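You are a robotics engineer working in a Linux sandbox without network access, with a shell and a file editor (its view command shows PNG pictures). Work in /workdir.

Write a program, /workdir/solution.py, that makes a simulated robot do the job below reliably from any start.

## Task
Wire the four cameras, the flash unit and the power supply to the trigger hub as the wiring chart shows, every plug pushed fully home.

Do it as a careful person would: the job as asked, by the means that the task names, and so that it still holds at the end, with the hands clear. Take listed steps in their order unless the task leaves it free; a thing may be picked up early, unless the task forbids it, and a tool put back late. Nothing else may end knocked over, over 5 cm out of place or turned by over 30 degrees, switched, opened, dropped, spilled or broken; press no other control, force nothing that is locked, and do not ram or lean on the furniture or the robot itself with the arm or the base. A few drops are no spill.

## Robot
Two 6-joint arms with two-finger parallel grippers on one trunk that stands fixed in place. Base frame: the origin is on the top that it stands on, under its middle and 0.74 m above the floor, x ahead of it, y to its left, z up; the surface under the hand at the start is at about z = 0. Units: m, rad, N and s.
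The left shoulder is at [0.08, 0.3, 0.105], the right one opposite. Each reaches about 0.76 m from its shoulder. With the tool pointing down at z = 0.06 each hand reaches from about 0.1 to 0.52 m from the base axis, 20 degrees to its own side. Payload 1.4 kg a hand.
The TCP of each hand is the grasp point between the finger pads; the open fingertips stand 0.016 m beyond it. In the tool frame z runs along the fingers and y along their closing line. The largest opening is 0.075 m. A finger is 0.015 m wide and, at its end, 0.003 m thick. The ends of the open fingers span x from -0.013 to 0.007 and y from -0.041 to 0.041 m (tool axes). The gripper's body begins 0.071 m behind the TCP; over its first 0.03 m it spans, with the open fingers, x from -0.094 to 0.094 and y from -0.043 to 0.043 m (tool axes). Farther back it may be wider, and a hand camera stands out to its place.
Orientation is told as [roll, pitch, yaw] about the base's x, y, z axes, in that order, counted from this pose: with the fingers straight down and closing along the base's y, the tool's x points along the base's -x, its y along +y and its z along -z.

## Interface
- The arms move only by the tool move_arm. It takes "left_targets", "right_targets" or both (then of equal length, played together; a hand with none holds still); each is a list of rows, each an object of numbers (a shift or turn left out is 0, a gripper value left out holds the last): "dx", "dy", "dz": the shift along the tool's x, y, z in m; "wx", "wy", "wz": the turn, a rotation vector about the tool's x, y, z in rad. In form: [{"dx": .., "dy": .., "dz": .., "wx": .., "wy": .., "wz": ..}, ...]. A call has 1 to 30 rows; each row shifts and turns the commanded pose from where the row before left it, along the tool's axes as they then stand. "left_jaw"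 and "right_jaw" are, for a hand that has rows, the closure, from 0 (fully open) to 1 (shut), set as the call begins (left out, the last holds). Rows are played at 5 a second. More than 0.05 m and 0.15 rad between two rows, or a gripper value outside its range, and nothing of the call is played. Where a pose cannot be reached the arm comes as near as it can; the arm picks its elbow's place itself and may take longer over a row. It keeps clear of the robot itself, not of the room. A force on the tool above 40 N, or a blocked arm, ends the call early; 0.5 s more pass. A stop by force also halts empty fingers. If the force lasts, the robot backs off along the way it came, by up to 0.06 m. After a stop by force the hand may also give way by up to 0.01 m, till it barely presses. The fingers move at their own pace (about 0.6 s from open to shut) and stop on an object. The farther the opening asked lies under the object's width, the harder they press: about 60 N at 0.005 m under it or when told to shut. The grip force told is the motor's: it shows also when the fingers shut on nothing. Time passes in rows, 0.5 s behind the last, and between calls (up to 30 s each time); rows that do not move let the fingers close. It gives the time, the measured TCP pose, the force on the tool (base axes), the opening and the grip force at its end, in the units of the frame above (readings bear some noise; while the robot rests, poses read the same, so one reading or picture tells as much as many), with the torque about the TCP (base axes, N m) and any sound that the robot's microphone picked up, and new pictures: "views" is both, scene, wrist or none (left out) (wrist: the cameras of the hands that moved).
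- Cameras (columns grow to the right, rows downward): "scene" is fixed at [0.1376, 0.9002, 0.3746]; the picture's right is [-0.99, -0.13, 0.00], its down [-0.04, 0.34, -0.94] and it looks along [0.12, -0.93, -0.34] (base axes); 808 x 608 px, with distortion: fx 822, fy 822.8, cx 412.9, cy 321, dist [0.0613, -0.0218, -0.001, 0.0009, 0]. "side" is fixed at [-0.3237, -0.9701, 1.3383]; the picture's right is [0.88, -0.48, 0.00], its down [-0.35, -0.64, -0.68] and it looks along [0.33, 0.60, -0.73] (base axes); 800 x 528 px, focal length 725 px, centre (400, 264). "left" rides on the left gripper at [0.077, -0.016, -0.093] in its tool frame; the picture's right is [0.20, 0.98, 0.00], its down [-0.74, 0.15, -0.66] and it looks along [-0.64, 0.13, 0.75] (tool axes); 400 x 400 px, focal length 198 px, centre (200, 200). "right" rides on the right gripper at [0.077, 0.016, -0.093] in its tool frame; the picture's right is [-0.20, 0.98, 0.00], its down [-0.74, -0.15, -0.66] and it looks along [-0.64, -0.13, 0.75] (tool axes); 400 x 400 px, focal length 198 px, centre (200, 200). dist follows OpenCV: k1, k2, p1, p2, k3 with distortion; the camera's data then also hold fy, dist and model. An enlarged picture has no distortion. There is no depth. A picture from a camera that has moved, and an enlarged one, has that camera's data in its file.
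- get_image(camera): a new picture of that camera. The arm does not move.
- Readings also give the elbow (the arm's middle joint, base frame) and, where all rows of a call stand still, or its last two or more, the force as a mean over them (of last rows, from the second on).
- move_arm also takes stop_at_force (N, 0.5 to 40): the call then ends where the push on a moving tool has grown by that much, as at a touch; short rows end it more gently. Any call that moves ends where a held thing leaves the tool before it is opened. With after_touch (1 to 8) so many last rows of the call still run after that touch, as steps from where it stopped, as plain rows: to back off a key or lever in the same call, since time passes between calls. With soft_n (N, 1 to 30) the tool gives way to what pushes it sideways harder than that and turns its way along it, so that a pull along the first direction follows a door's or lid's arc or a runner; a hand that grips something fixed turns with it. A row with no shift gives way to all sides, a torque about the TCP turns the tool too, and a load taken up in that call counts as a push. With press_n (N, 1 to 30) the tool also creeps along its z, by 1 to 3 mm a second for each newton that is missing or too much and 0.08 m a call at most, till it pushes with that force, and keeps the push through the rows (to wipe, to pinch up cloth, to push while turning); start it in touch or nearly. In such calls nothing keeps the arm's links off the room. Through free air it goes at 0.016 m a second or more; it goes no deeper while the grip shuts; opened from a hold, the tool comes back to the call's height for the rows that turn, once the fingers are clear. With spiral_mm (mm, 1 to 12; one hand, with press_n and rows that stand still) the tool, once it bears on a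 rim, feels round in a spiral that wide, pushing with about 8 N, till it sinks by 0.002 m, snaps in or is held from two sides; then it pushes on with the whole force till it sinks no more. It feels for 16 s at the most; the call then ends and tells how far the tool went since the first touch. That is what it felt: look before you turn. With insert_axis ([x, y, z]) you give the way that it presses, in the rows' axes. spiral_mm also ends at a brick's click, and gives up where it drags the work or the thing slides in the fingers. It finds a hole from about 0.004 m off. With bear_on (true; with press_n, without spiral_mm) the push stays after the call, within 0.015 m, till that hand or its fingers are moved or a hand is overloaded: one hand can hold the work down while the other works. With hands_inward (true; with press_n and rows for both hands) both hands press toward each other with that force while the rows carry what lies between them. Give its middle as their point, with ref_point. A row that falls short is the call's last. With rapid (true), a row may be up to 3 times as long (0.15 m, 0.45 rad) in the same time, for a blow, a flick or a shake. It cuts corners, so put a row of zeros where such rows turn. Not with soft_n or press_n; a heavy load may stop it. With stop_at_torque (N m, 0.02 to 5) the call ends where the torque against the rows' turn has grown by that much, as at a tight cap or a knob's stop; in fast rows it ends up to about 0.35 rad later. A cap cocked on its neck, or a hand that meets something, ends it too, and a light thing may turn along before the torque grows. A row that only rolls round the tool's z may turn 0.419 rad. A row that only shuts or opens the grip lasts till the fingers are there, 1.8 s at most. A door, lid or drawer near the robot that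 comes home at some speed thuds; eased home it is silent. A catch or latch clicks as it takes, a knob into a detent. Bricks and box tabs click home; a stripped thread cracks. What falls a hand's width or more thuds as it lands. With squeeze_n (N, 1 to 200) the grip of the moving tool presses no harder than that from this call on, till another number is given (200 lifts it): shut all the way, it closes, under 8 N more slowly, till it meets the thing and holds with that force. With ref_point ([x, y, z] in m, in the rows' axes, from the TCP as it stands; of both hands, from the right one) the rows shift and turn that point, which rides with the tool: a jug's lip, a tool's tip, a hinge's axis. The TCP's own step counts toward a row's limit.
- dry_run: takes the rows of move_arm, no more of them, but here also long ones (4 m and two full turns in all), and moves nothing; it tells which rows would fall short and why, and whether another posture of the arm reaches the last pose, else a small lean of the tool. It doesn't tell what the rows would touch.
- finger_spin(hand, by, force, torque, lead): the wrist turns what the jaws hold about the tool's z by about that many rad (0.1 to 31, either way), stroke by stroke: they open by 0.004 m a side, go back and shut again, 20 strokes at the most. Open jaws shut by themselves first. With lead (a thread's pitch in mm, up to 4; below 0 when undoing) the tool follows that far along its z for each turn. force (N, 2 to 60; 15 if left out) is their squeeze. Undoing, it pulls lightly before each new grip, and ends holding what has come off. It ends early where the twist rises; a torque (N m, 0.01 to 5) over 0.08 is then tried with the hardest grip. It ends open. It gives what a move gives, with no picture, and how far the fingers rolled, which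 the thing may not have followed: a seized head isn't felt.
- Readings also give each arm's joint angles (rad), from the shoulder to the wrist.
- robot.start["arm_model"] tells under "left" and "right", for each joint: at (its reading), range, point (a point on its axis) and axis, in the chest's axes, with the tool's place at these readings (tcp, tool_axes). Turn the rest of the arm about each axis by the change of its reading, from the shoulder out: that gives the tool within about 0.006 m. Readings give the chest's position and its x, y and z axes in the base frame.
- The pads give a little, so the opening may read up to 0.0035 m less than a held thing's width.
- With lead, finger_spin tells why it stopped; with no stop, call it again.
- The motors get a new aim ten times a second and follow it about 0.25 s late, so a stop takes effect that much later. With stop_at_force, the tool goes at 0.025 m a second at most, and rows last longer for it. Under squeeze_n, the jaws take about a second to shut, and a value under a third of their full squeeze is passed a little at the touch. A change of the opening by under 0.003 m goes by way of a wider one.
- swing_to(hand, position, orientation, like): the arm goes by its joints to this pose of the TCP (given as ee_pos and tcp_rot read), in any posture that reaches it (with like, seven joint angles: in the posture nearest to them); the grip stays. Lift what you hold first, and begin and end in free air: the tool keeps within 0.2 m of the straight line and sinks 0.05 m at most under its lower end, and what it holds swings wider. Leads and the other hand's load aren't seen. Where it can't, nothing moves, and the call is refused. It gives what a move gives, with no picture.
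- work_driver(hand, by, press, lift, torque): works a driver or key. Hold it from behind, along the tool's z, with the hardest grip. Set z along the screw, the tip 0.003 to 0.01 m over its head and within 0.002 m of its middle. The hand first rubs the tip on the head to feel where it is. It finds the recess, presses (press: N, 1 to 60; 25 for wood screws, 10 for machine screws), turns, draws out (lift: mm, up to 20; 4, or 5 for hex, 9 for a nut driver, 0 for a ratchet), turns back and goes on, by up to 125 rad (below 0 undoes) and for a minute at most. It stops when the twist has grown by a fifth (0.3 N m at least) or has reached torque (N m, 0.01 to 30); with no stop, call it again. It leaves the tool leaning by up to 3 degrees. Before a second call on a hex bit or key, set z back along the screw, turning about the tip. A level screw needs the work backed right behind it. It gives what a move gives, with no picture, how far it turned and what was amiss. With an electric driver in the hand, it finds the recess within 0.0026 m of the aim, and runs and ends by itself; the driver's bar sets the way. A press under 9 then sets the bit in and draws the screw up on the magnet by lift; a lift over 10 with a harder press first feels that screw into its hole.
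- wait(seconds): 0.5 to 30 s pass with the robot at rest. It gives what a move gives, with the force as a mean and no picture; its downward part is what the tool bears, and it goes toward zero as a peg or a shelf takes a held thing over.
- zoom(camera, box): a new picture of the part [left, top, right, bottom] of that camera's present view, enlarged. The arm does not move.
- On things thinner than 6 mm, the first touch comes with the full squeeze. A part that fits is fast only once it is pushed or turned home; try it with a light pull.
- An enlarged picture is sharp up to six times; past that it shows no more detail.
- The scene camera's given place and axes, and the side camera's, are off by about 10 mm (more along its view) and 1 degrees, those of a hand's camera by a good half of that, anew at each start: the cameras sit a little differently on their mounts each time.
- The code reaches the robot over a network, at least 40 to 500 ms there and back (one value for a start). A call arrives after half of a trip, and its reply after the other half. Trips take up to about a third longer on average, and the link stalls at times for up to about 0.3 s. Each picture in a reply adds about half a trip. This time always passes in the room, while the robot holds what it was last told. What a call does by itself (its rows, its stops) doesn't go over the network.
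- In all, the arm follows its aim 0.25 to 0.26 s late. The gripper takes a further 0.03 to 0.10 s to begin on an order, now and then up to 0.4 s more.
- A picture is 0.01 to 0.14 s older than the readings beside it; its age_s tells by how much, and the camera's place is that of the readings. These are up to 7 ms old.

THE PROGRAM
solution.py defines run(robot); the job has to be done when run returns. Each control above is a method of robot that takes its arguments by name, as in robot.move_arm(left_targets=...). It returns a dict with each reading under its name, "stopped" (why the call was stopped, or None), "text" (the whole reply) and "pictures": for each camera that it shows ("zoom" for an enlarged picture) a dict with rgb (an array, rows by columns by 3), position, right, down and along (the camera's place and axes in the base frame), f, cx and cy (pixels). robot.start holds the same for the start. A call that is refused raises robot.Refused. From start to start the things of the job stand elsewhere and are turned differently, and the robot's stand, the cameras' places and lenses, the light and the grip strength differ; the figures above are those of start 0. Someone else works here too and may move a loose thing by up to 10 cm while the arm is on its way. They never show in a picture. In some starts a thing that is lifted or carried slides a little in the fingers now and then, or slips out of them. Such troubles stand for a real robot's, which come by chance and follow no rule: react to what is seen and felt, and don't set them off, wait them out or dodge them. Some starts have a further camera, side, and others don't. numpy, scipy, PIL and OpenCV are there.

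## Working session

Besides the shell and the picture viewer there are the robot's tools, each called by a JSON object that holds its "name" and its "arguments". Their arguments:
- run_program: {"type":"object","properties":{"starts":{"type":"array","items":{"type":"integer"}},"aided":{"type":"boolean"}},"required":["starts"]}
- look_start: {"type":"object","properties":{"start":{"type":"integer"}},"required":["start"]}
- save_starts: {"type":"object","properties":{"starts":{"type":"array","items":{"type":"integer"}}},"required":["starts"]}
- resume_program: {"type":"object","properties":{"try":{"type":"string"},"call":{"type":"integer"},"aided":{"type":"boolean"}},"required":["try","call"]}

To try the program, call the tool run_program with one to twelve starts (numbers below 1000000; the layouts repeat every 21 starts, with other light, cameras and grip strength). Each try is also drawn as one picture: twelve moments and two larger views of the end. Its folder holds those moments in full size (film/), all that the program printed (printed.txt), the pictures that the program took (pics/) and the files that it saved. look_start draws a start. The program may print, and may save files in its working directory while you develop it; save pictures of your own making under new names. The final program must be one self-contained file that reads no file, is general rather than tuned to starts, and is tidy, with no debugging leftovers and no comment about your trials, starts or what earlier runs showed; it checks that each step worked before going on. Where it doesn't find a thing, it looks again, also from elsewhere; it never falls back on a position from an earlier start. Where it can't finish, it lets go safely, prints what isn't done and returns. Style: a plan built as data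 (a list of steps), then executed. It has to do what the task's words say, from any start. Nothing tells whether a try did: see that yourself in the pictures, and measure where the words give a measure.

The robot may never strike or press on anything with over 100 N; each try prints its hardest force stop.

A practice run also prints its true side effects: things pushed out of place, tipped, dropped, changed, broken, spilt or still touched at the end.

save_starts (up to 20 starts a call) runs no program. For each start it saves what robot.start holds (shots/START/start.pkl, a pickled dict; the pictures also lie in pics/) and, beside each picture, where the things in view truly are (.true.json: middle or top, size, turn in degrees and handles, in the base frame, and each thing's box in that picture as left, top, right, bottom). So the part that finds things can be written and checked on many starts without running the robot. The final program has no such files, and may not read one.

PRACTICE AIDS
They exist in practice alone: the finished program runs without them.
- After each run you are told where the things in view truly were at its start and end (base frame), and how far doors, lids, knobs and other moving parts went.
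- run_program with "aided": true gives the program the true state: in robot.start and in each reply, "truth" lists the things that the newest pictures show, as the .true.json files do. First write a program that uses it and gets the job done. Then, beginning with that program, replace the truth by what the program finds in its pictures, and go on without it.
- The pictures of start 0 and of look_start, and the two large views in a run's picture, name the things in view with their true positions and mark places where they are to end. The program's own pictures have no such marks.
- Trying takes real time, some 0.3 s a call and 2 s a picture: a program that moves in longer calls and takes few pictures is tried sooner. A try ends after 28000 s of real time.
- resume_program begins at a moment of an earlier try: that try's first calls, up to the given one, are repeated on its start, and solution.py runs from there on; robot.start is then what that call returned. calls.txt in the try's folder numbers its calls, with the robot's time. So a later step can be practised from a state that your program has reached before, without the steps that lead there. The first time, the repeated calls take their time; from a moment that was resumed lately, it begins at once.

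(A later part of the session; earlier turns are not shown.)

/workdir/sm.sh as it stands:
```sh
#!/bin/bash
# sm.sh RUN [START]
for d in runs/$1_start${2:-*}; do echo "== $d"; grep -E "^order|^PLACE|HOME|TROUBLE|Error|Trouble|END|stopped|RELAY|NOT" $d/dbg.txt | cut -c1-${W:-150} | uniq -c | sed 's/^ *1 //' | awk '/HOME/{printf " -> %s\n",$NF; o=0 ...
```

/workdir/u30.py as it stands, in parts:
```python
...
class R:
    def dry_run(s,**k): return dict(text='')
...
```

```bash
cd /workdir && awk '{print $1,$4}' runs/031_start42/calls.txt | sed -n '296,440p' | uniq -f1 -c | head -40; sed -n 370,385p runs/031_start42/calls.txt
```

```text
      1 296 dry_run
      1 297 move_arm
      1 298 zoom
     70 299 dry_run
     65 369 move_arm
370 636.8 s move_arm
371 638.0 s move_arm
372 639.1 s move_arm
373 640.5 s move_arm
374 642.1 s move_arm
375 643.1 s move_arm
376 644.2 s move_arm
377 645.3 s move_arm
378 646.4 s move_arm
379 647.6 s move_arm
380 648.7 s move_arm
381 649.7 s move_arm
382 650.9 s move_arm
383 652.0 s move_arm
384 653.1 s move_arm
385 654.2 s move_arm
```

```bash
cd /workdir && cp solution.py old/solution_031.py && cat > t50.py <<'EOF'
import numpy as np
def run(robot):
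    f=open('dbg.txt','w')
    def say(*a): print(*a,file=f,flush=True)
    s=robot.start
    say('START',s.get('text','')[:1500])
    def short(r): return [l for l in r['text'].split('\n') if not l.startswith(('right_','chest'))]
    def row(**k): return k
    r=robot.dry_run(left_targets=[row(dz=-0.02)]*3); say('DRY',r['text'][:1200])
    r=robot.move_arm(left_targets=[row(dz=0.0)]*2); say('ZERO',short(r))
    r=robot.move_arm(left_targets=[row(dz=-0.02)]*3); say('BACK',short(r))
    r=robot.move_arm(left_targets=[row(dx=-0.02)]*3); say('FWD',short(r))
    try:
        r=robot.swing_to(hand='left',position=[0.3,0.3,0.16],orientation=[0,0,0]); say('SWING',short(r))
    except Exception as e: say('EXC',repr(e))
EOF
cp t50.py solution.py
```

```text
(no output)
```

{"name": "resume_program", "arguments": {"try": "031_start42", "call": 370}}

```text
start 42: the program ran to its end; ended at 634 s after 5 calls; force stops 0; side effects: none; picture: runs/032_start42/film.png
truly, at the start (base frame, m): power lead middle [0.245, 0.35, 0.003]; power plug middle [0.329, 0.421, 0.006], turned -68.0 degrees; power plug middle [0.355, 0.358, 0.006], turned -68.0 degrees; sync lead middle [0.253, -0.32, 0.003]; sync plug middle [0.356, -0.275, 0.006], turned -84.0 degrees; sync plug middle [0.362, -0.343, 0.006], turned -84.0 degrees; data lead middle [0.176, 0.259, 0.003]; data plug middle [0.284, 0.237, 0.006], turned -120.0 degrees; data plug middle [0.25, 0.178, 0.006], turned -120.0 degrees; data lead middle [0.216, 0.138, 0.003]; data plug middle [0.327, 0.121, 0.006], turned -122.0 degrees; data plug middle [0.291, 0.063, 0.006], turned -122.0 degrees; data lead middle [0.279, 0.052, 0.003]; data plug middle [0.387, 0.037, 0.006], turned -116.0 degrees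; data plug middle [0.358, -0.024, 0.006], turned -116.0 degrees; data lead middle [0.256, -0.184, 0.003]
truly, at the end (base frame, m): power lead middle [0.245, 0.35, 0.003]; power plug middle [0.329, 0.421, 0.006], turned -68.0 degrees; power plug middle [0.355, 0.358, 0.006], turned -68.0 degrees; sync lead middle [0.253, -0.32, 0.003]; sync plug middle [0.356, -0.275, 0.006], turned -84.0 degrees; sync plug middle [0.362, -0.343, 0.006], turned -84.0 degrees; data lead middle [0.177, 0.258, 0.003]; data plug middle [0.284, 0.237, 0.006], turned -120.0 degrees; data plug middle [0.251, 0.178, 0.006], turned -119.0 degrees; data lead middle [0.324, 0.125, 0.026]; data plug middle [0.421, 0.205, 0.049], turned -90.0 degrees; data plug middle [0.421, 0.06, 0.05], turned -91.0 degrees; data lead middle [0.321, -0.073, 0.025]; data plug middle [0.421, -0.02, 0.049], turned -90.0 degrees; data plug middle [0.421, -0.125, 0.05], turned -90.0 degrees; data lead middle [0.256, -0.184, 0.003]
```

```bash
cd /workdir && cut -c1-1500 runs/032_start42/dbg.txt
```

```text
START clock: 628.4
left_ee_pos: [0.221, 0.1836, 0.03]
left_tcp_rot: [0.002, -0.483, -0.49]
left_wrist_force: [-2.3, -0.9, 2.2]
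left_moment: [0.08, 0.06, 0.03]
left_grip_width: 0.0001
left_grip_force: 46.0
left_joint angles: [0.661, -0.543, 0.0, 2.625, 0.581, 1.653, 0.152]
left_elbow: [-0.0315, 0.3689, 0.3305]
left hand out of reach, approached as far as the arm can: row 10 (row 10: the arm would meet the robot's body; short by 0.005 m and 0.0 rad)
right_ee_pos: [0.3014, -0.3816, 0.151]
right_tcp_rot: [-0.009, -0.012, 0.297]
right_wrist_force: [-2.5, 1.2, -1.4]
right_moment: [-0.08, -0.04, -0.05]
right_grip_width: 0.0749
right_grip_force: 0.1
right_joint angles: [-0.237, 0.065, 0.0, 1.655, 1.408, 1.573, -0.534]
right_elbow: [0.0965, -0.3093, 0.3681]
left joints allow a turn about the tool's z of: [0.0, -2.094]
chest position: [-0.0001, 0.0002, 0.1051]
chest axes: [[1.0, 0.0, 0.0], [0.0, 1.0, 0.0], [0.0, 0.0, 1.0]]
DRY left hand would fall short: row 1, 2, 3 (row 1: the arm would meet the robot's body; short by 0.02 m and 0.0 rad; no clear posture reaches the last pose from here; it does with the tool turned by [0.122, 0.227, 0.0] rad about the base axes)
ZERO ['clock: 630.0', 'left_ee_pos: [0.221, 0.1837, 0.0299]', 'left_tcp_rot: [0.003, -0.483, -0.49]', 'left_wrist_force: [-2.0, -1.5, 1.7]', 'left_mean force: [-1.3, -1.03, 2.24]', 'left_moment: [0.01, 0.04, 0.03]', 'left_grip_width: 0.0001', 'left_grip_force: 46.0', 'left_joint angles: [0.661, -0.543, 0.0, 2.627, 0.581, 1.653, 0.152]', 'left_elbow: [-0.0315, 0.3689, 0.3305]', "left joints allow a turn about the tool's z of: [0.0, -2.094]"]
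BACK ['clock: 631.0', 'left_ee_pos: [0.221, 0.1838, 0.0298]', 'left_tcp_rot: [0.003, -0.483, -0.49]', 'left_wrist_force: [-1.3, -0.8, 2.5]', 'left_moment: [-0.02, 0.04, 0.04]', 'left_grip_width: 0.0001', 'left_grip_force: 45.9', 'left_joint angles: [0.661, -0.543, 0.0, 2.627, 0.581, 1.653, 0.152]', 'left_elbow: [-0.0315, 0.3689, 0.3305]', "left hand out of reach, approached as far as the arm can: row 1 (row 1: the arm would meet the robot's body; short by 0.02 m and 0.0 rad)", "left joints allow a turn about the tool's z of: [0.0, -2.094]"]
FWD ['clock: 632.6', 'left_ee_pos: [0.2658, 0.1626, 0.0525]', 'left_tcp_rot: [0.014, -0.475, -0.489]', 'left_wrist_force: [-4.9, 0.7, -3.4]', 'left_moment: [0.02, -0.08, 0.12]', 'left_grip_width: 0.0001', 'left_grip_force: 46.2', 'left_joint angles: [0.618, -0.33, 0.0, 2.416, 0.586, 1.644, 0.115]', 'left_elbow: [0.0051, 0.3378, 0.355]', "left joints allow a turn about the tool's z of: [2.269, -2.094]"]
SWING ['clock: 634.1', 'left_ee_pos: [0.2983, 0.301, 0.1592]', 'left_tcp_rot: [0.016, -0.001, 0.002]', 'left_wrist_force: [-5.8, -0.9, -4.7]', 'left_moment: [0.09, -0.07, 0.05]', 'left_grip_width: 0.0001', 'left_grip_force: 45.6', 'left_joint angles: [0.005, 0.044, 0.0, 1.644, 1.45, 1.587, 0.007]', 'left_elbow: [0.0926, 0.3001, 0.3703]']
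```

```bash
cd /workdir && ./sm.sh 031 43; grep -n "table t=" runs/031_start43/dbg.txt | tr '\n' ' '; cat u34.py
```

```text
== runs/031_start43
order 13.89 [('yellow', -25), ('green', 95), ('red', 210), ('power', 242), ('blue', -168), ('flash', -290)]
PLACE data [-112.5  -90.     5.5] 0 -> camera 3 from the left right -0.5 1000 -> 1
PLACE data [-85.  -23.8   5.5] 20 -> CAM 4 right -0.5 141 -> 1
RELAY power [-53.8 173.7   6. ] -5 -> [-82.5 173.7   6. ] -6 left -0.5 0.026 0.0 POWER
PLACE data [-32.5  95.    5.5] -25 -> camera 2 from the left left -0.5 155 -> 1
PLACE data [-62.5  33.7   5.5] -30 -> CAM 2 left -0.5 94 -> 1
RELAY power [-50.  241.2   6. ] -5 -> [-57.5 278.7   6. ] 6 left -0.5 0.026 0.0 the supply's OUT
PLACE data [-121.3  142.5    5.5] -5 -> CAM 1 left -0.5 6 -> 1
PLACE data [-108.8  210.     5.5] 20 -> camera 1 from the left left -0.5 54 -> 1
PLACE power [-55.  268.7   6. ] 5 -> the supply's OUT left -0.5 42 -> 1
RELAY power [-57.5 163.7   6. ] -15 -> [-82.5 188.7   6. ] -31 left -0.5 0.05 0 POWER
PLACE power [-77.5 181.2   6. ] -30 -> POWER left -0.5 19 -> 1
PLACE data [-165.  -228.8    5.5] -35 -> camera 4 from the left right -0.5 83 -> 1
PLACE data [-101.3 -231.3    5.5] -60 -> CAM 3 right -0.5 3
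TROUBLE the fingers do not hold the plug by its sides
RELAY data [ -77.5 -236.3    5.5] -50 -> [ -82.5 -173.8    5.5] 15 right -0.5 0.05 0 CAM 3
RELAY data [ -56.3 -200.     5.5] -10 -> [ -82.5 -187.5    5.5] 11 right -0.5 0.05 0 CAM 3
RELAY data [ -66.3 -210.     5.5] -15 -> [ -82.5 -185.     5.5] 12 right -0.5 0.05 0 CAM 3
PLACE data [ -68.8 -180.     5.5] 10 -> CAM 3 right -0.5 16
TROUBLE the plug lies otherwise than it seemed
PLACE data [ -65.5 -180.2    9.3] 9 -> CAM 3 right -0.6 16
TROUBLE the fingers did not get hold of the plug alone
PLACE data [ -67.5 -167.5    5.5] 10 -> CAM 3 right -0.6 4
TROUBLE the plug lies otherwise than it seemed
RELAY data [ -61.8 -167.4    8.2] 13 -> [ -70.  -104.9    5.5] 27 right -0.5 0.05 0 CAM 3
RELAY data [ -58.8 -153.8    5.5] 25 -> [ -57.5 -103.8    5.5] 21 right -0.5 0.05 0 CAM 3
TROUBLE the fingers did not get hold of the plug alone
RELAY data [ -31.3 -153.8    5.5] 20 -> [-70.  -91.3   5.5] 31 right -0.5 0.076 0 CAM 3
TROUBLE the fingers did not get hold of the plug alone
RELAY data [ -28.8 -156.3    5.5] 20 -> [-70.  -81.3   5.5] 34 right -0.5 0.076 0 CAM 3
TROUBLE the fingers did not get hold of the plug alone
RELAY data [ -26.3 -158.8    5.5] 20 -> [-70.  -83.8   5.5] 33 right -0.5 0.076 0 CAM 3
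TROUBLE the fingers did not get hold of the plug alone
RELAY data [ -26.3 -158.8    5.5] 25 -> [-70.  -83.8   5.5] 33 right -0.5 0.076 0 CAM 3
TROUBLE the fingers did not get hold of the plug alone
RELAY data [ -23.8 -155.     5.5] 35 -> [-70.  -92.5   5.5] 31 right -0.5 0.076 0 CAM 3
TROUBLE the fingers did not get hold of the plug alone
      2 TROUBLE no hand can take the plug as it lies
NOT DONE 9
END 1656 cpu 115
6:      [1 table t=169] 25:      [9 table t=245] 43:      [17 table t=309] 49:      [20 table t=353] 68:      [28 table t=423] 86:      [36 table t=490] 92:      [39 table t=531] 111:      [47 table t=623] 129:      [55 table t=701] 149:      [63 table t=778] 156:      [66 table t=828] 176:      [74 table t=918] 194:      [82 table t=986] 203:      [86 table t=1057] 210:      [89 table t=1113] 217:      [92 table t=1163] 226:      [97 table t=1225] 239:      [103 table t=1283] 249:      [107 table t=1336] 258:      [111 table t=1388] 268:      [116 table t=1446] 276:      [119 table t=1493] 286:      [124 table t=1550] 294:      [127 table t=1593] 302:      [130 table t=1631] 305:      [131 table t=1653] from dev import *
run=sys.argv[1]; K=kept(run); x0,x1,y0,y1=[float(a)/1000 for a in sys.argv[2:6]]; out=[]
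for i in map(int,sys.argv[6:]):
    V=K[i][1]; c=np.array([(x0+x1)/2,(y0+y1)/2,0])
    V=sorted(V,key=lambda v:np.linalg.norm(v.project(c)-(200,150)))[:2]
    for v in V:
        pitch=max(x1-x0,y1-y0)/500
        pts=grid(0.005*UP,np.outer(np.arange(x1,x0,-pitch),AHEAD),np.outer(np.arange(y1,y0,-pitch),LEFT))
        im=cv2.remap(v.rgb,v.project(pts).astype(np.float32),None,cv2.INTER_CUBIC)[...,::-1]; im=np.ascontiguousarray((255*(im/255)**0.6).astype(np.uint8)); cv2.putText(im,str(i),(4,14),0,.5,(0,255,255)); out.append(im)
mont(out,'v/a.png',int(os.environ.get('C',3)))
```

```bash
cd /workdir && sed -n 176,305p runs/031_start43/dbg.txt | cut -c1-180; rm -f v/a.png; C=4 python u34.py 031_start43 -220 20 -310 -70 74 82 86 92 97 103
```

```text
      [74 table t=918]
leads [(-20, -110, -230, -50, 1.14), (-228, -165, -229, -35, 1.13), (-100, -131, -291, -25, 1.08), (-300, -163, -350, -25, 1.14)]
PLACE data [-165.  -228.8    5.5] -35 -> camera 4 from the left right -0.5 83
   hover [2.7 2.7 1.7] [-0.6  0.1  0.5] z 7.2 [0.64, 0.32, 0.63, 0.29]
   down [-0.8  0.8 -0.1] z 6.9 0.79 [-1.3 -0.1 -0.8] [ 0.3 -1.2  0.4]
   closed 15.6 [-0.4  0.2  0.2]
   held [-0.1 -0.   0.2] [0.  0.2 0. ] [0.87, 0.81, 0.88, 0.8, 0.78]
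   held [-0.3 -0.1  0.3] [-0.  -0.6  0. ] [0.87, 0.81, 0.87, 0.56, 0.83]
   held [-0.3 -0.1  0. ] [-0.   0.1  0. ] [0.89, 0.82, 0.88, 0.65, 0.85]
   socket [0.  0.2 0.2] 0.72 1.0
  try 0 0 0 depth 0.0
   line up [-0.6  0.8 -0.4]
   touch [2.8 0.8 0.9] [-2.6 -1.8  0.7] False
     F 5 [   3.2 -227.4   51.3] [-3.9 -0.5 -1.6] False
     F 13 [   5.3 -227.1   51.5] [-1.2  0.1 -1.2] False
     F 18 [   9.5 -227.    51.5] [-0.1  0.9 -2.5] True
  HOME camera 4 from the left after 1
   seat [   0.  -226.3   50.5] [ 0.2 -0.8  0.7] [-0.1 -0.   0.1] 0.0 0.86
      [82 table t=986]
leads [(-20, -101, -231, -60, 1.06), (-100, -133, -290, -25, 1.09), (-300, -163, -350, -25, 1.15)]
PLACE data [-101.3 -231.3    5.5] -60 -> CAM 3 right -0.5 3
   hover [3.  1.2 0.7] [-1.1  3.5 -1.5] z 6.2 [0.59, 0.36, 0.59, 0.37]
   parted 49.99999999999999 [0. 0. 0.] [-0.1  0.2 -0.3] [2.3 2.2 0.6]
   down [-1.7  4.3  0.9] z 6.2 0.1 [1.6 2.2 1.2] [-2.2 -2.6 -0.9]
   down [-0.7  2.9  0.5] z 6.2 0.07 [-1.5 -0.6  0.3] [-3.7 -4.  -1.4]
   closed 2.7 [-0.8  2.   0.8]
TROUBLE the fingers do not hold the plug by its sides
      [86 table t=1057]
leads [(-20, -78, -236, -50, 0.92), (-100, -133, -290, -25, 1.06), (-300, -161, -350, -25, 1.15)]
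RELAY data [ -77.5 -236.3    5.5] -50 -> [ -82.5 -173.8    5.5] 15 right -0.5 0.05 0 CAM 3
   hover [2.7 2.4 0.9] [-0.9  2.2  0.4] z 6.4 [0.62, 0.29, 0.63, 0.28]
   parted 19.999999999999996 [0. 0. 0.] [0.6 0.6 0.3] [-2.9 -0.9 -0.9]
   down [-0.6  2.4  1.8] z 6.4 0.23 [0.7 2.4 0.6] [-1.  -1.6 -1.3]
   closed 0.9 [-3.  -0.6  0.5]
      [89 table t=1113]
leads [(-20, -56, -200, -10, 0.93), (-100, -133, -290, -25, 1.14), (-300, -163, -350, -25, 1.15)]
RELAY data [ -56.3 -200.     5.5] -10 -> [ -82.5 -187.5    5.5] 11 right -0.5 0.05 0 CAM 3
   hover [4.4 0.7 1.9] [-0.5 -0.5 -2.3] z 7.4 [0.49, 0.22, 0.49, 0.23]
   parted 0.0 [0. 0. 0.] [ 0.   0.6 -0.2] [-0.2 -1.6 -1.6]
   down [-0.3 -0.7  2.1] z 7.1 0.64 [2.2 1.3 0.1] [-0.8 -0.1 -0.7]
   closed 2.1 [ 0.9 -0.7  0.4]
      [92 table t=1163]
leads [(-20, -66, -210, -15, 0.92), (-100, -131, -290, -25, 1.14), (-300, -163, -349, -25, 1.15)]
RELAY data [ -66.3 -210.     5.5] -15 -> [ -82.5 -185.     5.5] 12 right -0.5 0.05 0 CAM 3
   hover [ 2.5 -0.   2.4] [-0.7 -4.1 -1.6] z 7.9 [0.5, 0.3, 0.5, 0.3]
   parted 0.0 [0. 0. 0.] [0.3 0.2 0.1] [-0.7 -0.8 -0.5]
   down [4.3 2.9 4.5] z 7.9 0.27 [-0.4  1.5  1.2] [-3.7 -1.2 -2.8]
   down [3.6 3.1 4.3] z 7.9 0.29 [-0.7  0.6  1.6] [-5.  -2.8 -5. ]
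   down [3.4 3.3 4.1] z 7.9 0.28 [-0.2  1.   1.3] [-5.  -4.4 -5. ]
   closed 1.5 [1.7 1.2 1.9]
      [97 table t=1225]
leads [(-20, -69, -180, 10, 0.93), (-100, -131, -289, -25, 1.14), (-300, -160, -351, -25, 1.14)]
PLACE data [ -68.8 -180.     5.5] 10 -> CAM 3 right -0.5 16
   hover [ 3.1 -1.   2.6] [ 1.9  4.9 -1. ] z 8.1 [0.47, 0.31, 0.02, 0.07, 0.47, 0.28]
TROUBLE the plug lies otherwise than it seemed
PLACE data [ -65.5 -180.2    9.3] 9 -> CAM 3 right -0.6 16
   hover [-0.3 -0.6  0.2] [-0.4 -0.1 -0. ] z 8.3 [0.5, 0.28, 0.5, 0.19]
   parted 0.0 [  1.9 -11.9  -0. ] [0.4 0.5 0.5] [-1.7 -1.  -0.8]
   down [ 3.7 -4.   5.1] z 10.2 0.36 [-2.4 -2.1  1.4] [-2.7 -0.7 -4.5]
   down [ 3.4 -4.3  5.6] z 10.1 0.38 [-0.9 -1.4  3.5] [-5.   0.5 -5. ]
   down [ 2.5 -4.   5.4] z 10.4 0.38 [-1.5 -0.4  3.3] [-5.   0.4 -5. ]
   closed 0.0 [-0.9 -1.8  3. ]
TROUBLE the fingers did not get hold of the plug alone
      [103 table t=1283]
leads [(-20, -68, -168, 10, 0.97), (-100, -133, -289, -25, 1.15), (-300, -163, -351, -25, 1.1)]
PLACE data [ -67.5 -167.5    5.5] 10 -> CAM 3 right -0.6 4
   hover [ 5.6 -0.1  1.6] [-1.   4.2  3.2] z 7.1 [0.45, 0.27, 0.01, 0.03, 0.45, 0.32]
TROUBLE the plug lies otherwise than it seemed
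RELAY data [ -61.8 -167.4    8.2] 13 -> [ -70.  -104.9    5.5] 27 right -0.5 0.05 0 CAM 3
   hover [ 1.8 -1.1 -0.8] [-1.  -1.7 -0.3] z 6.2 [0.49, 0.23, 0.48, 0.28]
   parted 20.0 [ 0.7 -2.9 -0. ] [0.5 0.  0.3] [-1.  -1.6  0.6]
   down [-0.8 -1.1 -0.8] z 5.9 0.55 [-3.9 -2.1 -1.2] [0.3 0.3 0.6]
   closed 3.3 [-0.9 -0.9  0.4]
      [107 table t=1336]
leads [(-20, -59, -154, 25, 0.85), (-100, -130, -291, -25, 1.04), (-300, -161, -350, -25, 1.15)]
RELAY data [ -58.8 -153.8    5.5] 25 -> [ -57.5 -103.8    5.5] 21 right -0.5 0.05 0 CAM 3
   hover [2.8 2.8 1.6] [-7.2 -0.8  3.3] z 7.1 [0.38, 0.26, 0.38, 0.26]
   parted 39.99999999999999 [-0.  0.  0.] [-0.3  0.  -0.4] [-1.1  0.3 -0.6]
   down [-4.4  4.2 -1.3] z 10.6 0.46 [-0.3  0.   2.1] [ 2.5 -0.7 -2. ]
   down [-0.3  1.5 -1.6] z 11.1 0.49 [-0.2  0.2  1.1] [ 2.2 -0.5 -1.2]
   closed 0.0 [-1.6 -1.   0.9]
TROUBLE the fingers did not get hold of the plug alone
      [111 table t=1388]
leads [(-20, -31, -154, 20, 0.83), (-100, -130, -291, -25, 1.09), (-300, -161, -350, -25, 1.15)]
RELAY data [ -31.3 -153.8    5.5] 20 -> [-70.  -91.3   5.5] 31 right -0.5 0.076 0 CAM 3
   hover [ 1.6  0.3 -0.3] [-1.9  5.8 -0.9] z 5.2 [0.41, 0.18, 0.21, 0.12, 0.42, 0.23]
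   parted 34.99999999999999 [-0.  0.  0.] [-0.1  0.9 -1. ] [0.9 0.8 0.1]
   down [-1.1  3.4 -1.6] z 7.2 0.65 [0.8 1.1 0.6] [ 0.8 -0.9 -0.7]
   down [-0.5  3.2 -1.9] z 7.2 0.66 [-1.8 -0.7 -0.5] [ 2.  -1.2  0.4]
   down [ 0.3  1.4 -1.5] z 7.3 0.65 [-1.2 -1.1  0.5] [ 2.4 -1.3  1.1]
   closed 0.0 [-1.5 -0.1  0.7]
TROUBLE the fingers did not get hold of the plug alone
      [116 table t=1446]
leads [(-20, -29, -156, 20, 1.05), (-100, -131, -290, -25, 1.14), (-300, -163, -349, -25, 1.15)]
RELAY data [ -28.8 -156.3    5.5] 20 -> [-70.  -81.3   5.5] 34 right -0.5 0.076 0 CAM 3
   hover [ 0.2 -0.1  0.9] [-2.6  5.8 -0.5] z 6.4 [0.46, 0.16, 0.05, 0.06, 0.46, 0.18]
   parted 29.999999999999996 [-0.  0.  0.] [-0.1  0.2 -0.1] [ 0.3 -0.5 -0.6]
   down [-0.3  3.7  0.1] z 6.4 0.62 [-3.9 -1.1  0.5] [ 0.3 -1.  -0.3]
   closed 0.0 [-2.  -0.6  1.6]
TROUBLE the fingers did not get hold of the plug alone
      [119 table t=1493]
leads [(-20, -26, -159, 20, 1.05), (-100, -133, -290, -25, 1.15), (-300, -163, -350, -25, 1.15)]
RELAY data [ -26.3 -158.8    5.5] 20 -> [-70.  -83.8   5.5] 33 right -0.5 0.076 0 CAM 3
   hover [2.5 0.7 0. ] [-2.8  4.1  0.7] z 5.5 [0.44, 0.23, 0.02, 0.01, 0.44, 0.23]
   parted 24.999999999999993 [-0.  0.  0.] [-0.6  1.  -0.2] [ 1.6 -0.2  0.9]
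   down [-0.3  4.2  1.1] z 6.1 0.68 [-2.3 -1.1  0.8] [ 1.9 -0.6 -2.1]
   down [5.1 4.9 1. ] z 6.2 0.68 [-0.9  0.2  2.8] [ 1.5 -3.9 -3. ]
   down [ 1.6 -1.8  0.3] z 7.5 0.52 [-0.8  1.1  2. ] [ 1.1 -5.  -3.3]
   closed 0.0 [-0.8  0.4  2.6]
TROUBLE the fingers did not get hold of the plug alone
      [124 table t=1550]
leads [(-20, -26, -159, 25, 1.0), (-100, -130, -290, -25, 1.14), (-300, -160, -351, -25, 1.14)]
RELAY data [ -26.3 -158.8    5.5] 25 -> [-70.  -83.8   5.5] 33 right -0.5 0.076 0 CAM 3
   hover [ 1.1  0.9 -0.6] [-3.5  4.9  1.2] z 4.9 [0.41, 0.19, 0.12, 0.08, 0.41, 0.17]
   parted 14.999999999999998 [-0.  0.  0.] [-0.8  1.3 -0.6] [0.3 0.3 0.3]
   down [-0.6  3.   1.1] z 6.2 0.67 [-4.4 -0.7  3.4] [ 1.2 -0.7 -2.4]
   closed 0.1 [-0.8 -0.3  2.4]
TROUBLE the fingers did not get hold of the plug alone
      [127 table t=1593]
leads [(-20, -24, -155, 35, 0.99), (-100, -130, -290, -25, 1.15), (-300, -161, -351, -25, 1.14)]
RELAY data [ -23.8 -155.     5.5] 35 -> [-70.  -92.5   5.5] 31 right -0.5 0.076 0 CAM 3
   hover [0.4 1.3 0.1] [ 0.4  3.7 -1.8] z 5.6 [0.49, 0.13, 0.49, 0.2]
   parted 9.999999999999996 [-0.  0.  0.] [ 0.1 -0.1  0.1] [-0.4 -0.2  0.3]
   down [ 1.4 -3.3 -0.4] z 7.8 0.66 [ 2.5  0.  -0.5] [-0.9 -0.7 -0.7]
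   closed 0.0 [ 0.4  0.9 -0.2]
TROUBLE the fingers did not get hold of the plug alone
      [130 table t=1631]
leads [(-20, -21, -150, 35, 1.04), (-100, -131, -289, -25, 1.15), (-300, -164, -351, -30, 1.12)]
TROUBLE no hand can take the plug as it lies
      [131 table t=1653]
```

View /workdir/v/a.png

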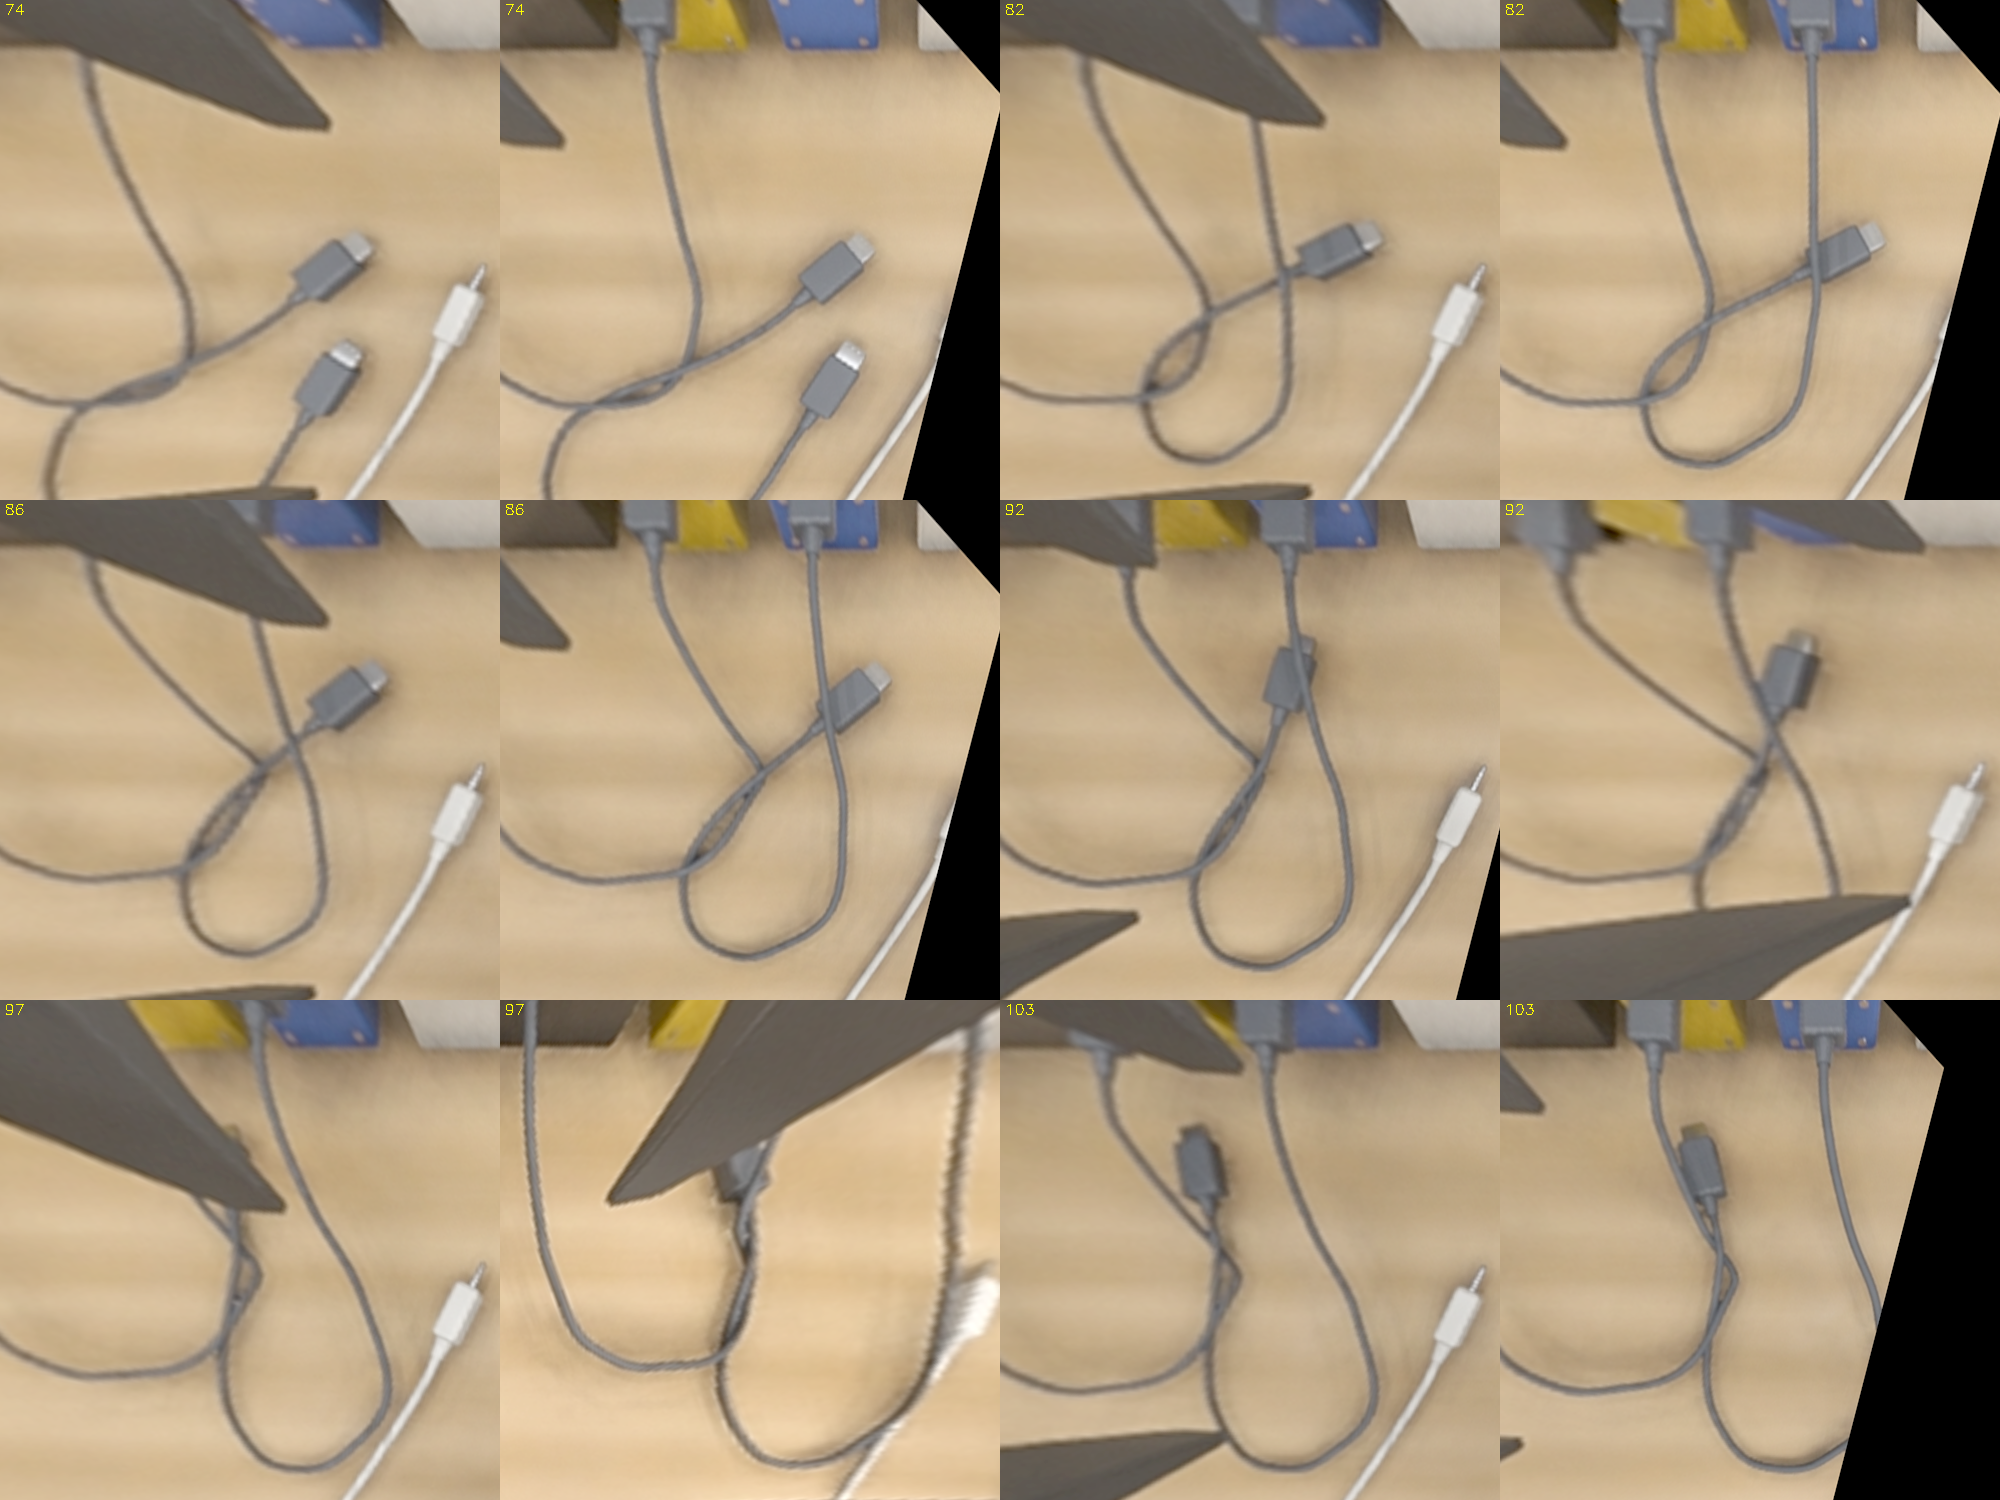

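```bash
cd /workdir && rm -f v/a.png; C=3 python u34.py 031_start43 -340 20 -310 50 1 9 17; head -8 runs/031_start43/dbg.txt | cut -c1-400
```

```text
  pairing [21.3, 33.2, 71.1]
  pairing [3.0]
  pairing [3.4]
order 13.89 [('yellow', -25), ('green', 95), ('red', 210), ('power', 242), ('blue', -168), ('flash', -290)]
hooked []
      [1 table t=169]
leads [(-60, -99, -25, -5, 0.93), (-165, -113, -90, 0, 0.94), (165, -31, 95, -25, 0.98), (20, -61, 35, -25, 0.96), (228, -114, 210, -10, 0.97), (60, -118, 144, -5, 0.74), (300, -50, 242, -5, 1.0), (100, -55, 174, -5, 1.0), (-20, -130, -168, -25, 0.97), (-228, -166, -225, -30, 0.99), (-100, -131, -290, -25, 0.95), (-300, -163, -350, -25, 1.0)]
PLACE data [-112.5  -90.     5.5] 0 -> camera 3 from the left right -0.5 1000
```

View /workdir/v/a.png

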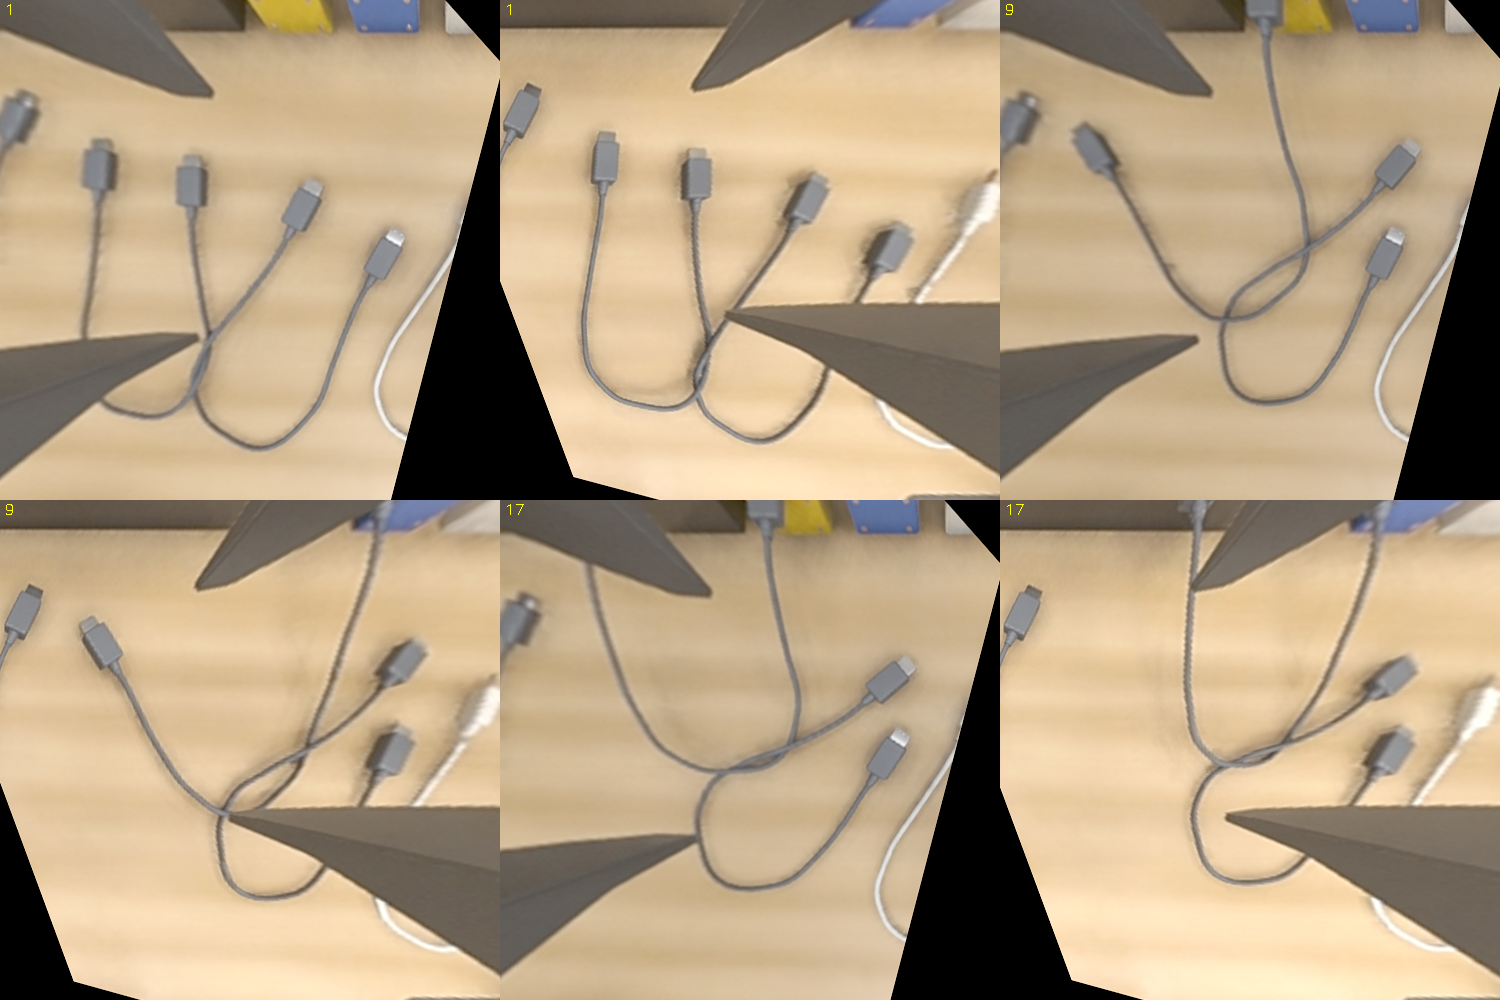

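```bash
cd /workdir && for s in 45 47 48 61; do ./sm.sh 031 $s | grep -v "^Trace\|Refused\|^END"; done
```

```text
== runs/031_start45
order 11.45 [('yellow', 30), ('red', 199), ('green', 72), ('power', 414), ('blue', -128), ('flash', -304)]
PLACE data [-22.5 -37.5   5.5] 0 -> camera 3 from the left right -0.5 1000 -> 1
PLACE data [-23.8  30.    5.5] 15 -> CAM 4 left -0.5 195 -> 1
PLACE data [-53.8 145.    5.5] 35 -> CAM 1 left -0.5 205 -> 1
PLACE data [-95.  198.7   5.5] 40 -> camera 1 from the left left -0.5 139 -> 1
PLACE data [-81.3  10.    5.5] -50 -> camera 2 from the left left -0.5 54 -> 1
PLACE data [-145.   -85.     5.5] -80 -> CAM 2 left -0.5 7
TROUBLE the fingers do not hold the plug by its sides
PLACE data [-157.5  -50.     5.5] -85 -> CAM 2 left -0.5 31 -> 1
RELAY power [ 10.  343.7   6. ] 0 -> [-57.5 318.7   6. ] -7 left -0.5 0.05 0 POWER
PLACE power [-56.3 312.5   6. ] -15 -> POWER left -0.5 85 -> 1
PLACE power [-70.  256.2   6. ] 35 -> the supply's OUT left -0.6 31 -> 1
PLACE data [ -67.5 -187.5    5.5] 25 -> camera 4 from the left right -0.5 24 -> 1
PLACE data [ -97.5 -127.5    5.5] 25 -> CAM 3 right -0.5 32 -> 1
PLACE sync [-110.  -302.5    6. ] 15 -> FLASH right -0.5 88
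== runs/031_start47
order 8.44 [('red', 196), ('green', 101), ('power', 279), ('yellow', -161), ('blue', -46), ('flash', -286)]
PLACE data [-43.8 130.    5.5] -15 -> CAM 1 left -0.5 1000 -> 1
PLACE data [-27.5 196.2   5.5] -5 -> camera 1 from the left left -0.5 136 -> 1
PLACE data [-80.  101.2   5.5] -5 -> camera 2 from the left left -0.5 35
TROUBLE laid flat
PLACE data [-82.5 112.5   5.5] 5 -> camera 2 from the left left -0.5 45 -> 1
PLACE data [-135.     3.7    5.5] 125 -> CAM 2 right -0.5 75
TROUBLE the lead is caught
PLACE data [-70.  -10.    5.5] 65 -> CAM 2 right -0.5 72
TROUBLE the lead is caught
RELAY data [-65.   -2.5   5.5] -135 -> [-82.5  22.5   5.5] -40 left 0 0.05 0 CAM 2
RELAY data [-80.   -1.3   5.5] -120 -> [-95.   23.7   5.5] -46 left 0 0.05 0 CAM 2
PLACE data [-75.   -1.3   5.5] -105 -> CAM 2 left -0.5 64 -> 1
PLACE power [-118.8  180.     6. ] 0 -> POWER left -0.5 24 -> 1
PLACE power [-118.8  270.     6. ] 55 -> the supply's OUT left -0.5 56 -> 1
PLACE data [ -28.8 -161.3    5.5] 0 -> CAM 4 right -0.5 181 -> 1
PLACE data [ -22.5 -223.8    5.5] -25 -> camera 3 from the left right -0.6 164 -> 1
PLACE data [-82.5 -47.5   5.5] -35 -> CAM 3 left -0.5 15 -> 1
PLACE data [-122.5 -100.     5.5] -35 -> camera 4 from the left right -0.5 29
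TROUBLE the right arm stopped: stopped in row 11 (right hand): the arm was blocked; the commanded pose is now the measured one
TROUBLE no hand can take the plug as it lies
PLACE data [-68.8 -53.8   5.5] 15 -> camera 4 from the left right -0.6 8 -> 1
PLACE sync [ -75. -285.    6.] -20 -> FLASH right -0.5 61
== runs/031_start48
order 10.19 [('green', 91), ('blue', -45), ('yellow', -43), ('flash', -311), ('red', 239), ('power', 352)]
PLACE data [-83.8  26.2   5.5] 20 -> CAM 2 left -0.5 1000 -> 1
RELAY data [-30.  -43.8   5.5] 0 -> [-57.5 -18.8   5.5] 7 left -0.5 0.026 0.0 CAM 3
RELAY data [-45.  -25.    5.5] 15 -> [-57.5 -50.    5.5] 9 left -0.5 0.026 0.0 CAM 3
RELAY data [-55.  -47.5   5.5] 0 -> [-57.5 -22.5   5.5] 7 left -0.5 0.026 0.0 CAM 3
RELAY data [-57.5 -27.5   5.5] 20 -> [-57.5 -52.5   5.5] 13 left -0.5 0.026 0.0 CAM 3
RELAY data [-55.  -52.5   5.5] 5 -> [-57.5 -27.5   5.5] 12 left -0.5 0.026 0.0 CAM 3
PLACE data [-100.   -41.3    5.5] -15 -> CAM 4 right -0.5 61 -> 1
PLACE data [-92.5 102.5   5.5] 40 -> camera 2 from the left left -0.5 83 -> 1
PLACE data [ -37.5 -111.3    5.5] 5 -> camera 4 from the left right -0.5 51 -> 1
RELAY data [-53.8 -53.8   5.5] 5 -> [ -57.5 -116.3    5.5] 17 right -0.5 0.05 0 CAM 3
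TROUBLE the fingers did not get hold of the plug alone
RELAY data [-61.3 -50.    5.5] 25 -> [ -57.5 -125.     5.5] 15 right -0.5 0.05 0 CAM 3
PLACE data [ -57.5 -123.8    5.5] 15 -> CAM 3 right -0.5 64 -> 1
PLACE data [-138.8 -127.5    5.5] -65 -> camera 3 from the left left -0.6 11
TROUBLE the lead is caught
PLACE data [-126.3 -120.     5.5] -50 -> camera 3 from the left right -0.5 23 -> 1
PLACE sync [ -72.5 -310.     6. ] 15 -> FLASH right -0.5 85
== runs/031_start61
order 6.99 [('yellow', 15), ('red', 211), ('green', 147), ('power', 334), ('blue', -154), ('flash', -284)]
PLACE data [-47.5 -52.5   5.5] 0 -> camera 3 from the left right -0.5 1000 -> 1
PLACE data [-46.3  10.    5.5] 35 -> CAM 4 left -0.5 175 -> 1
PLACE data [-147.5  145.     5.5] -20 -> CAM 1 left -0.5 215 -> 1
PLACE data [-138.8  216.2    5.5] 35 -> camera 1 from the left left -0.5 160
TROUBLE the plug sits too deep in the fingers
PLACE data [-141.3  220.     5.5] 60 -> camera 1 from the left left -0.5 164 -> 1
PLACE data [-57.5 148.7   5.5] -10 -> camera 2 from the left left -0.5 77 -> 1
RELAY data [-57.5  77.5   5.5] -15 -> [-82.5 102.5   5.5] -17 left -0.5 0.05 0 CAM 2
PLACE data [-76.3  96.2   5.5] -20 -> CAM 2 left -0.5 31 -> 1
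PLACE power [-58.8 265.    6. ] -5 -> POWER left -0.5 38 -> 1
PLACE power [-53.8 318.7   6. ] 50 -> the supply's OUT left -0.5 91 -> 1
PLACE data [-165.  -218.8    5.5] -15 -> camera 4 from the left right -0.5 74 -> 1
PLACE data [-146.3 -153.8    5.5] -15 -> CAM 3 right -0.5 7
TROUBLE the fingers do not hold the plug by its sides
PLACE data [-121.3 -123.8    5.5] 50 -> CAM 3 right -0.5 30
TROUBLE the fingers do not hold the plug by its sides
PLACE data [-151.3 -163.8    5.5] 50 -> CAM 3 right -0.5 18 -> 1
PLACE sync [-143.8 -283.8    6. ] -10 -> FLASH right -0.5 86
```

```bash
cd /workdir && cat pk.py; for s in 42 45 61; do echo == $s; grep -n -B9 "do not hold by its sides\|do not hold the plug" runs/031_start$s/dbg.txt | cut -c1-160; done
```

```text
from dev import *
K=kept(sys.argv[1]); out=[]
for i in map(int,sys.argv[2:]):
    e=K[i]
    if e[0]=='socket':
        im=overlay(e[1],None,None,0.8,f'{i} socket'); p=(e[1].project(e[3])+.5)*0.8; cv2.circle(im,(int(319-p[0]),int(319-p[1])),3,(0,255,0),1); out.append(im)
    else: out.append(overlay(e[1],e[2],e[3],0.8,f'{i} {e[0]}'))
mont(out,'v/a.png',4)
== 42
63-   seat [ -3.  165.2  50.7] [1.1 0.8 0.4] [ 0.5 -0.  -0.3] 0.0 0.79
64-      [25 table t=404]
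65-leads [(20, -136, -80, -80, 0.83), (228, -150, 196, -25, 1.09), (60, -183, 136, -30, 1.07), (300, -104, 380, 20, 1.14), (100, -78, 316, 20, 1.13), (-20, -88,
66-PLACE data [-136.3  -80.     5.5] -80 -> CAM 2 left -0.5 5
67-   hover [12.1  1.9  1.3] [ 6.2 -3.3 -0.3] z 6.8 [0.46, 0.27, 0.02, 0.02, 0.19, 0.24]
68-   parted 59.99999999999999 [0. 0. 0.] [-0.1 -1.7  1. ] [ 1.7 -1.8 -0.5]
69-   down [0.7 3.6 1.8] z 7.0 0.35 [-1.   2.5 -0.6] [-1.6 -0.3 -1.5]
70-   down [ 0.5 -1.1  0.6] z 7.0 0.28 [-0.1  1.  -0.2] [-0.8  0.3 -2. ]
71-   closed 1.7 [-1.   0.4 -0.7]
72:TROUBLE the fingers do not hold the plug by its sides
== 45
103-      [41 table t=555]
104-leads [(20, -145, -85, -80, 0.95), (300, 9, 412, 0, 1.11), (100, 12, 344, 0, 1.09), (-20, -99, -128, 25, 1.1), (-228, -68, -188, 25, 1.1), (-100, -109, -303
105-PLACE data [-145.   -85.     5.5] -80 -> CAM 2 left -0.5 7
106-   hover [4.  4.9 0.9] [0.8 3.3 1.8] z 6.4 [0.6, 0.33, 0.04, 0.09, 0.59, 0.27]
107-   parted 55.0 [0. 0. 0.] [-0.5  0.  -1.1] [-2.1  1.3 -1.1]
108-   down [-0.8  4.9 -2. ] z 10.5 0.49 [-1.7  1.7 -0.2] [-1.1 -0.1 -0.8]
109-   down [-1.4  2.7 -2.7] z 10.6 0.49 [-1.2  1.2 -0.8] [-1.4 -0.6  0.8]
110-   down [-3.4 -2.4 -0.2] z 10.3 0.64 [ 1.5 -1.7 -0.7] [-0.3 -1.2  0.1]
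111-   closed 5.3 [ 0.3  0.6 -0.3]
112:TROUBLE the fingers do not hold the plug by its sides
== 61
195-      [82 table t=990]
196-leads [(-20, -146, -154, -15, 1.01), (-100, -144, -284, -10, 1.14), (-300, -158, -351, -10, 1.14)]
197-PLACE data [-146.3 -153.8    5.5] -15 -> CAM 3 right -0.5 7
198-   hover [3.5 1.7 3. ] [-1.8 -4.3  1.2] z 8.5 [0.42, 0.3, 0.42, 0.3]
199-   parted 0.0 [ -3.5 -14.6  -0. ] [0.7 0.6 0.2] [-0.4 -1.2 -0.9]
200-   down [2.7 1.1 3.1] z 8.5 0.15 [-0.1 -0.2  0.6] [-2.2 -0.4 -2.2]
201-   down [1.7 1.7 2.8] z 8.5 0.15 [-0.9 -3.   1.6] [-3.7 -1.4 -4.1]
202-   down [2.1 1.5 3. ] z 8.5 0.15 [0.1 0.4 3.7] [-5.  -2.2 -5. ]
203-   closed 1.7 [1.1 1.3 4.2]
204:TROUBLE the fingers do not hold the plug by its sides
205-      [87 table t=1050]
206-leads [(-20, -121, -124, 50, 0.99), (-100, -145, -285, -10, 0.78), (-300, -158, -350, -10, 1.15)]
207-PLACE data [-121.3 -123.8    5.5] 50 -> CAM 3 right -0.5 30
208-   hover [ 2.2 -0.2  1.6] [-0.9 -2.  -0.5] z 7.1 [0.49, 0.3, 0.49, 0.3]
209-   parted 84.99999999999999 [-0.  0.  0.] [-0.1  0.9  0.5] [-2.  -1.8  0.3]
210-   down [0.4 1.2 2.6] z 7.1 0.17 [-1.2 -1.7  0.9] [ 0.5 -0.8 -2. ]
211-   down [0.8 0.1 1.2] z 7.1 0.23 [-2.  -1.9  0.7] [ 0.  -1.2 -2.8]
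212-   closed 0.7 [-0.5 -0.5  0. ]
213:TROUBLE the fingers do not hold the plug by its sides
```

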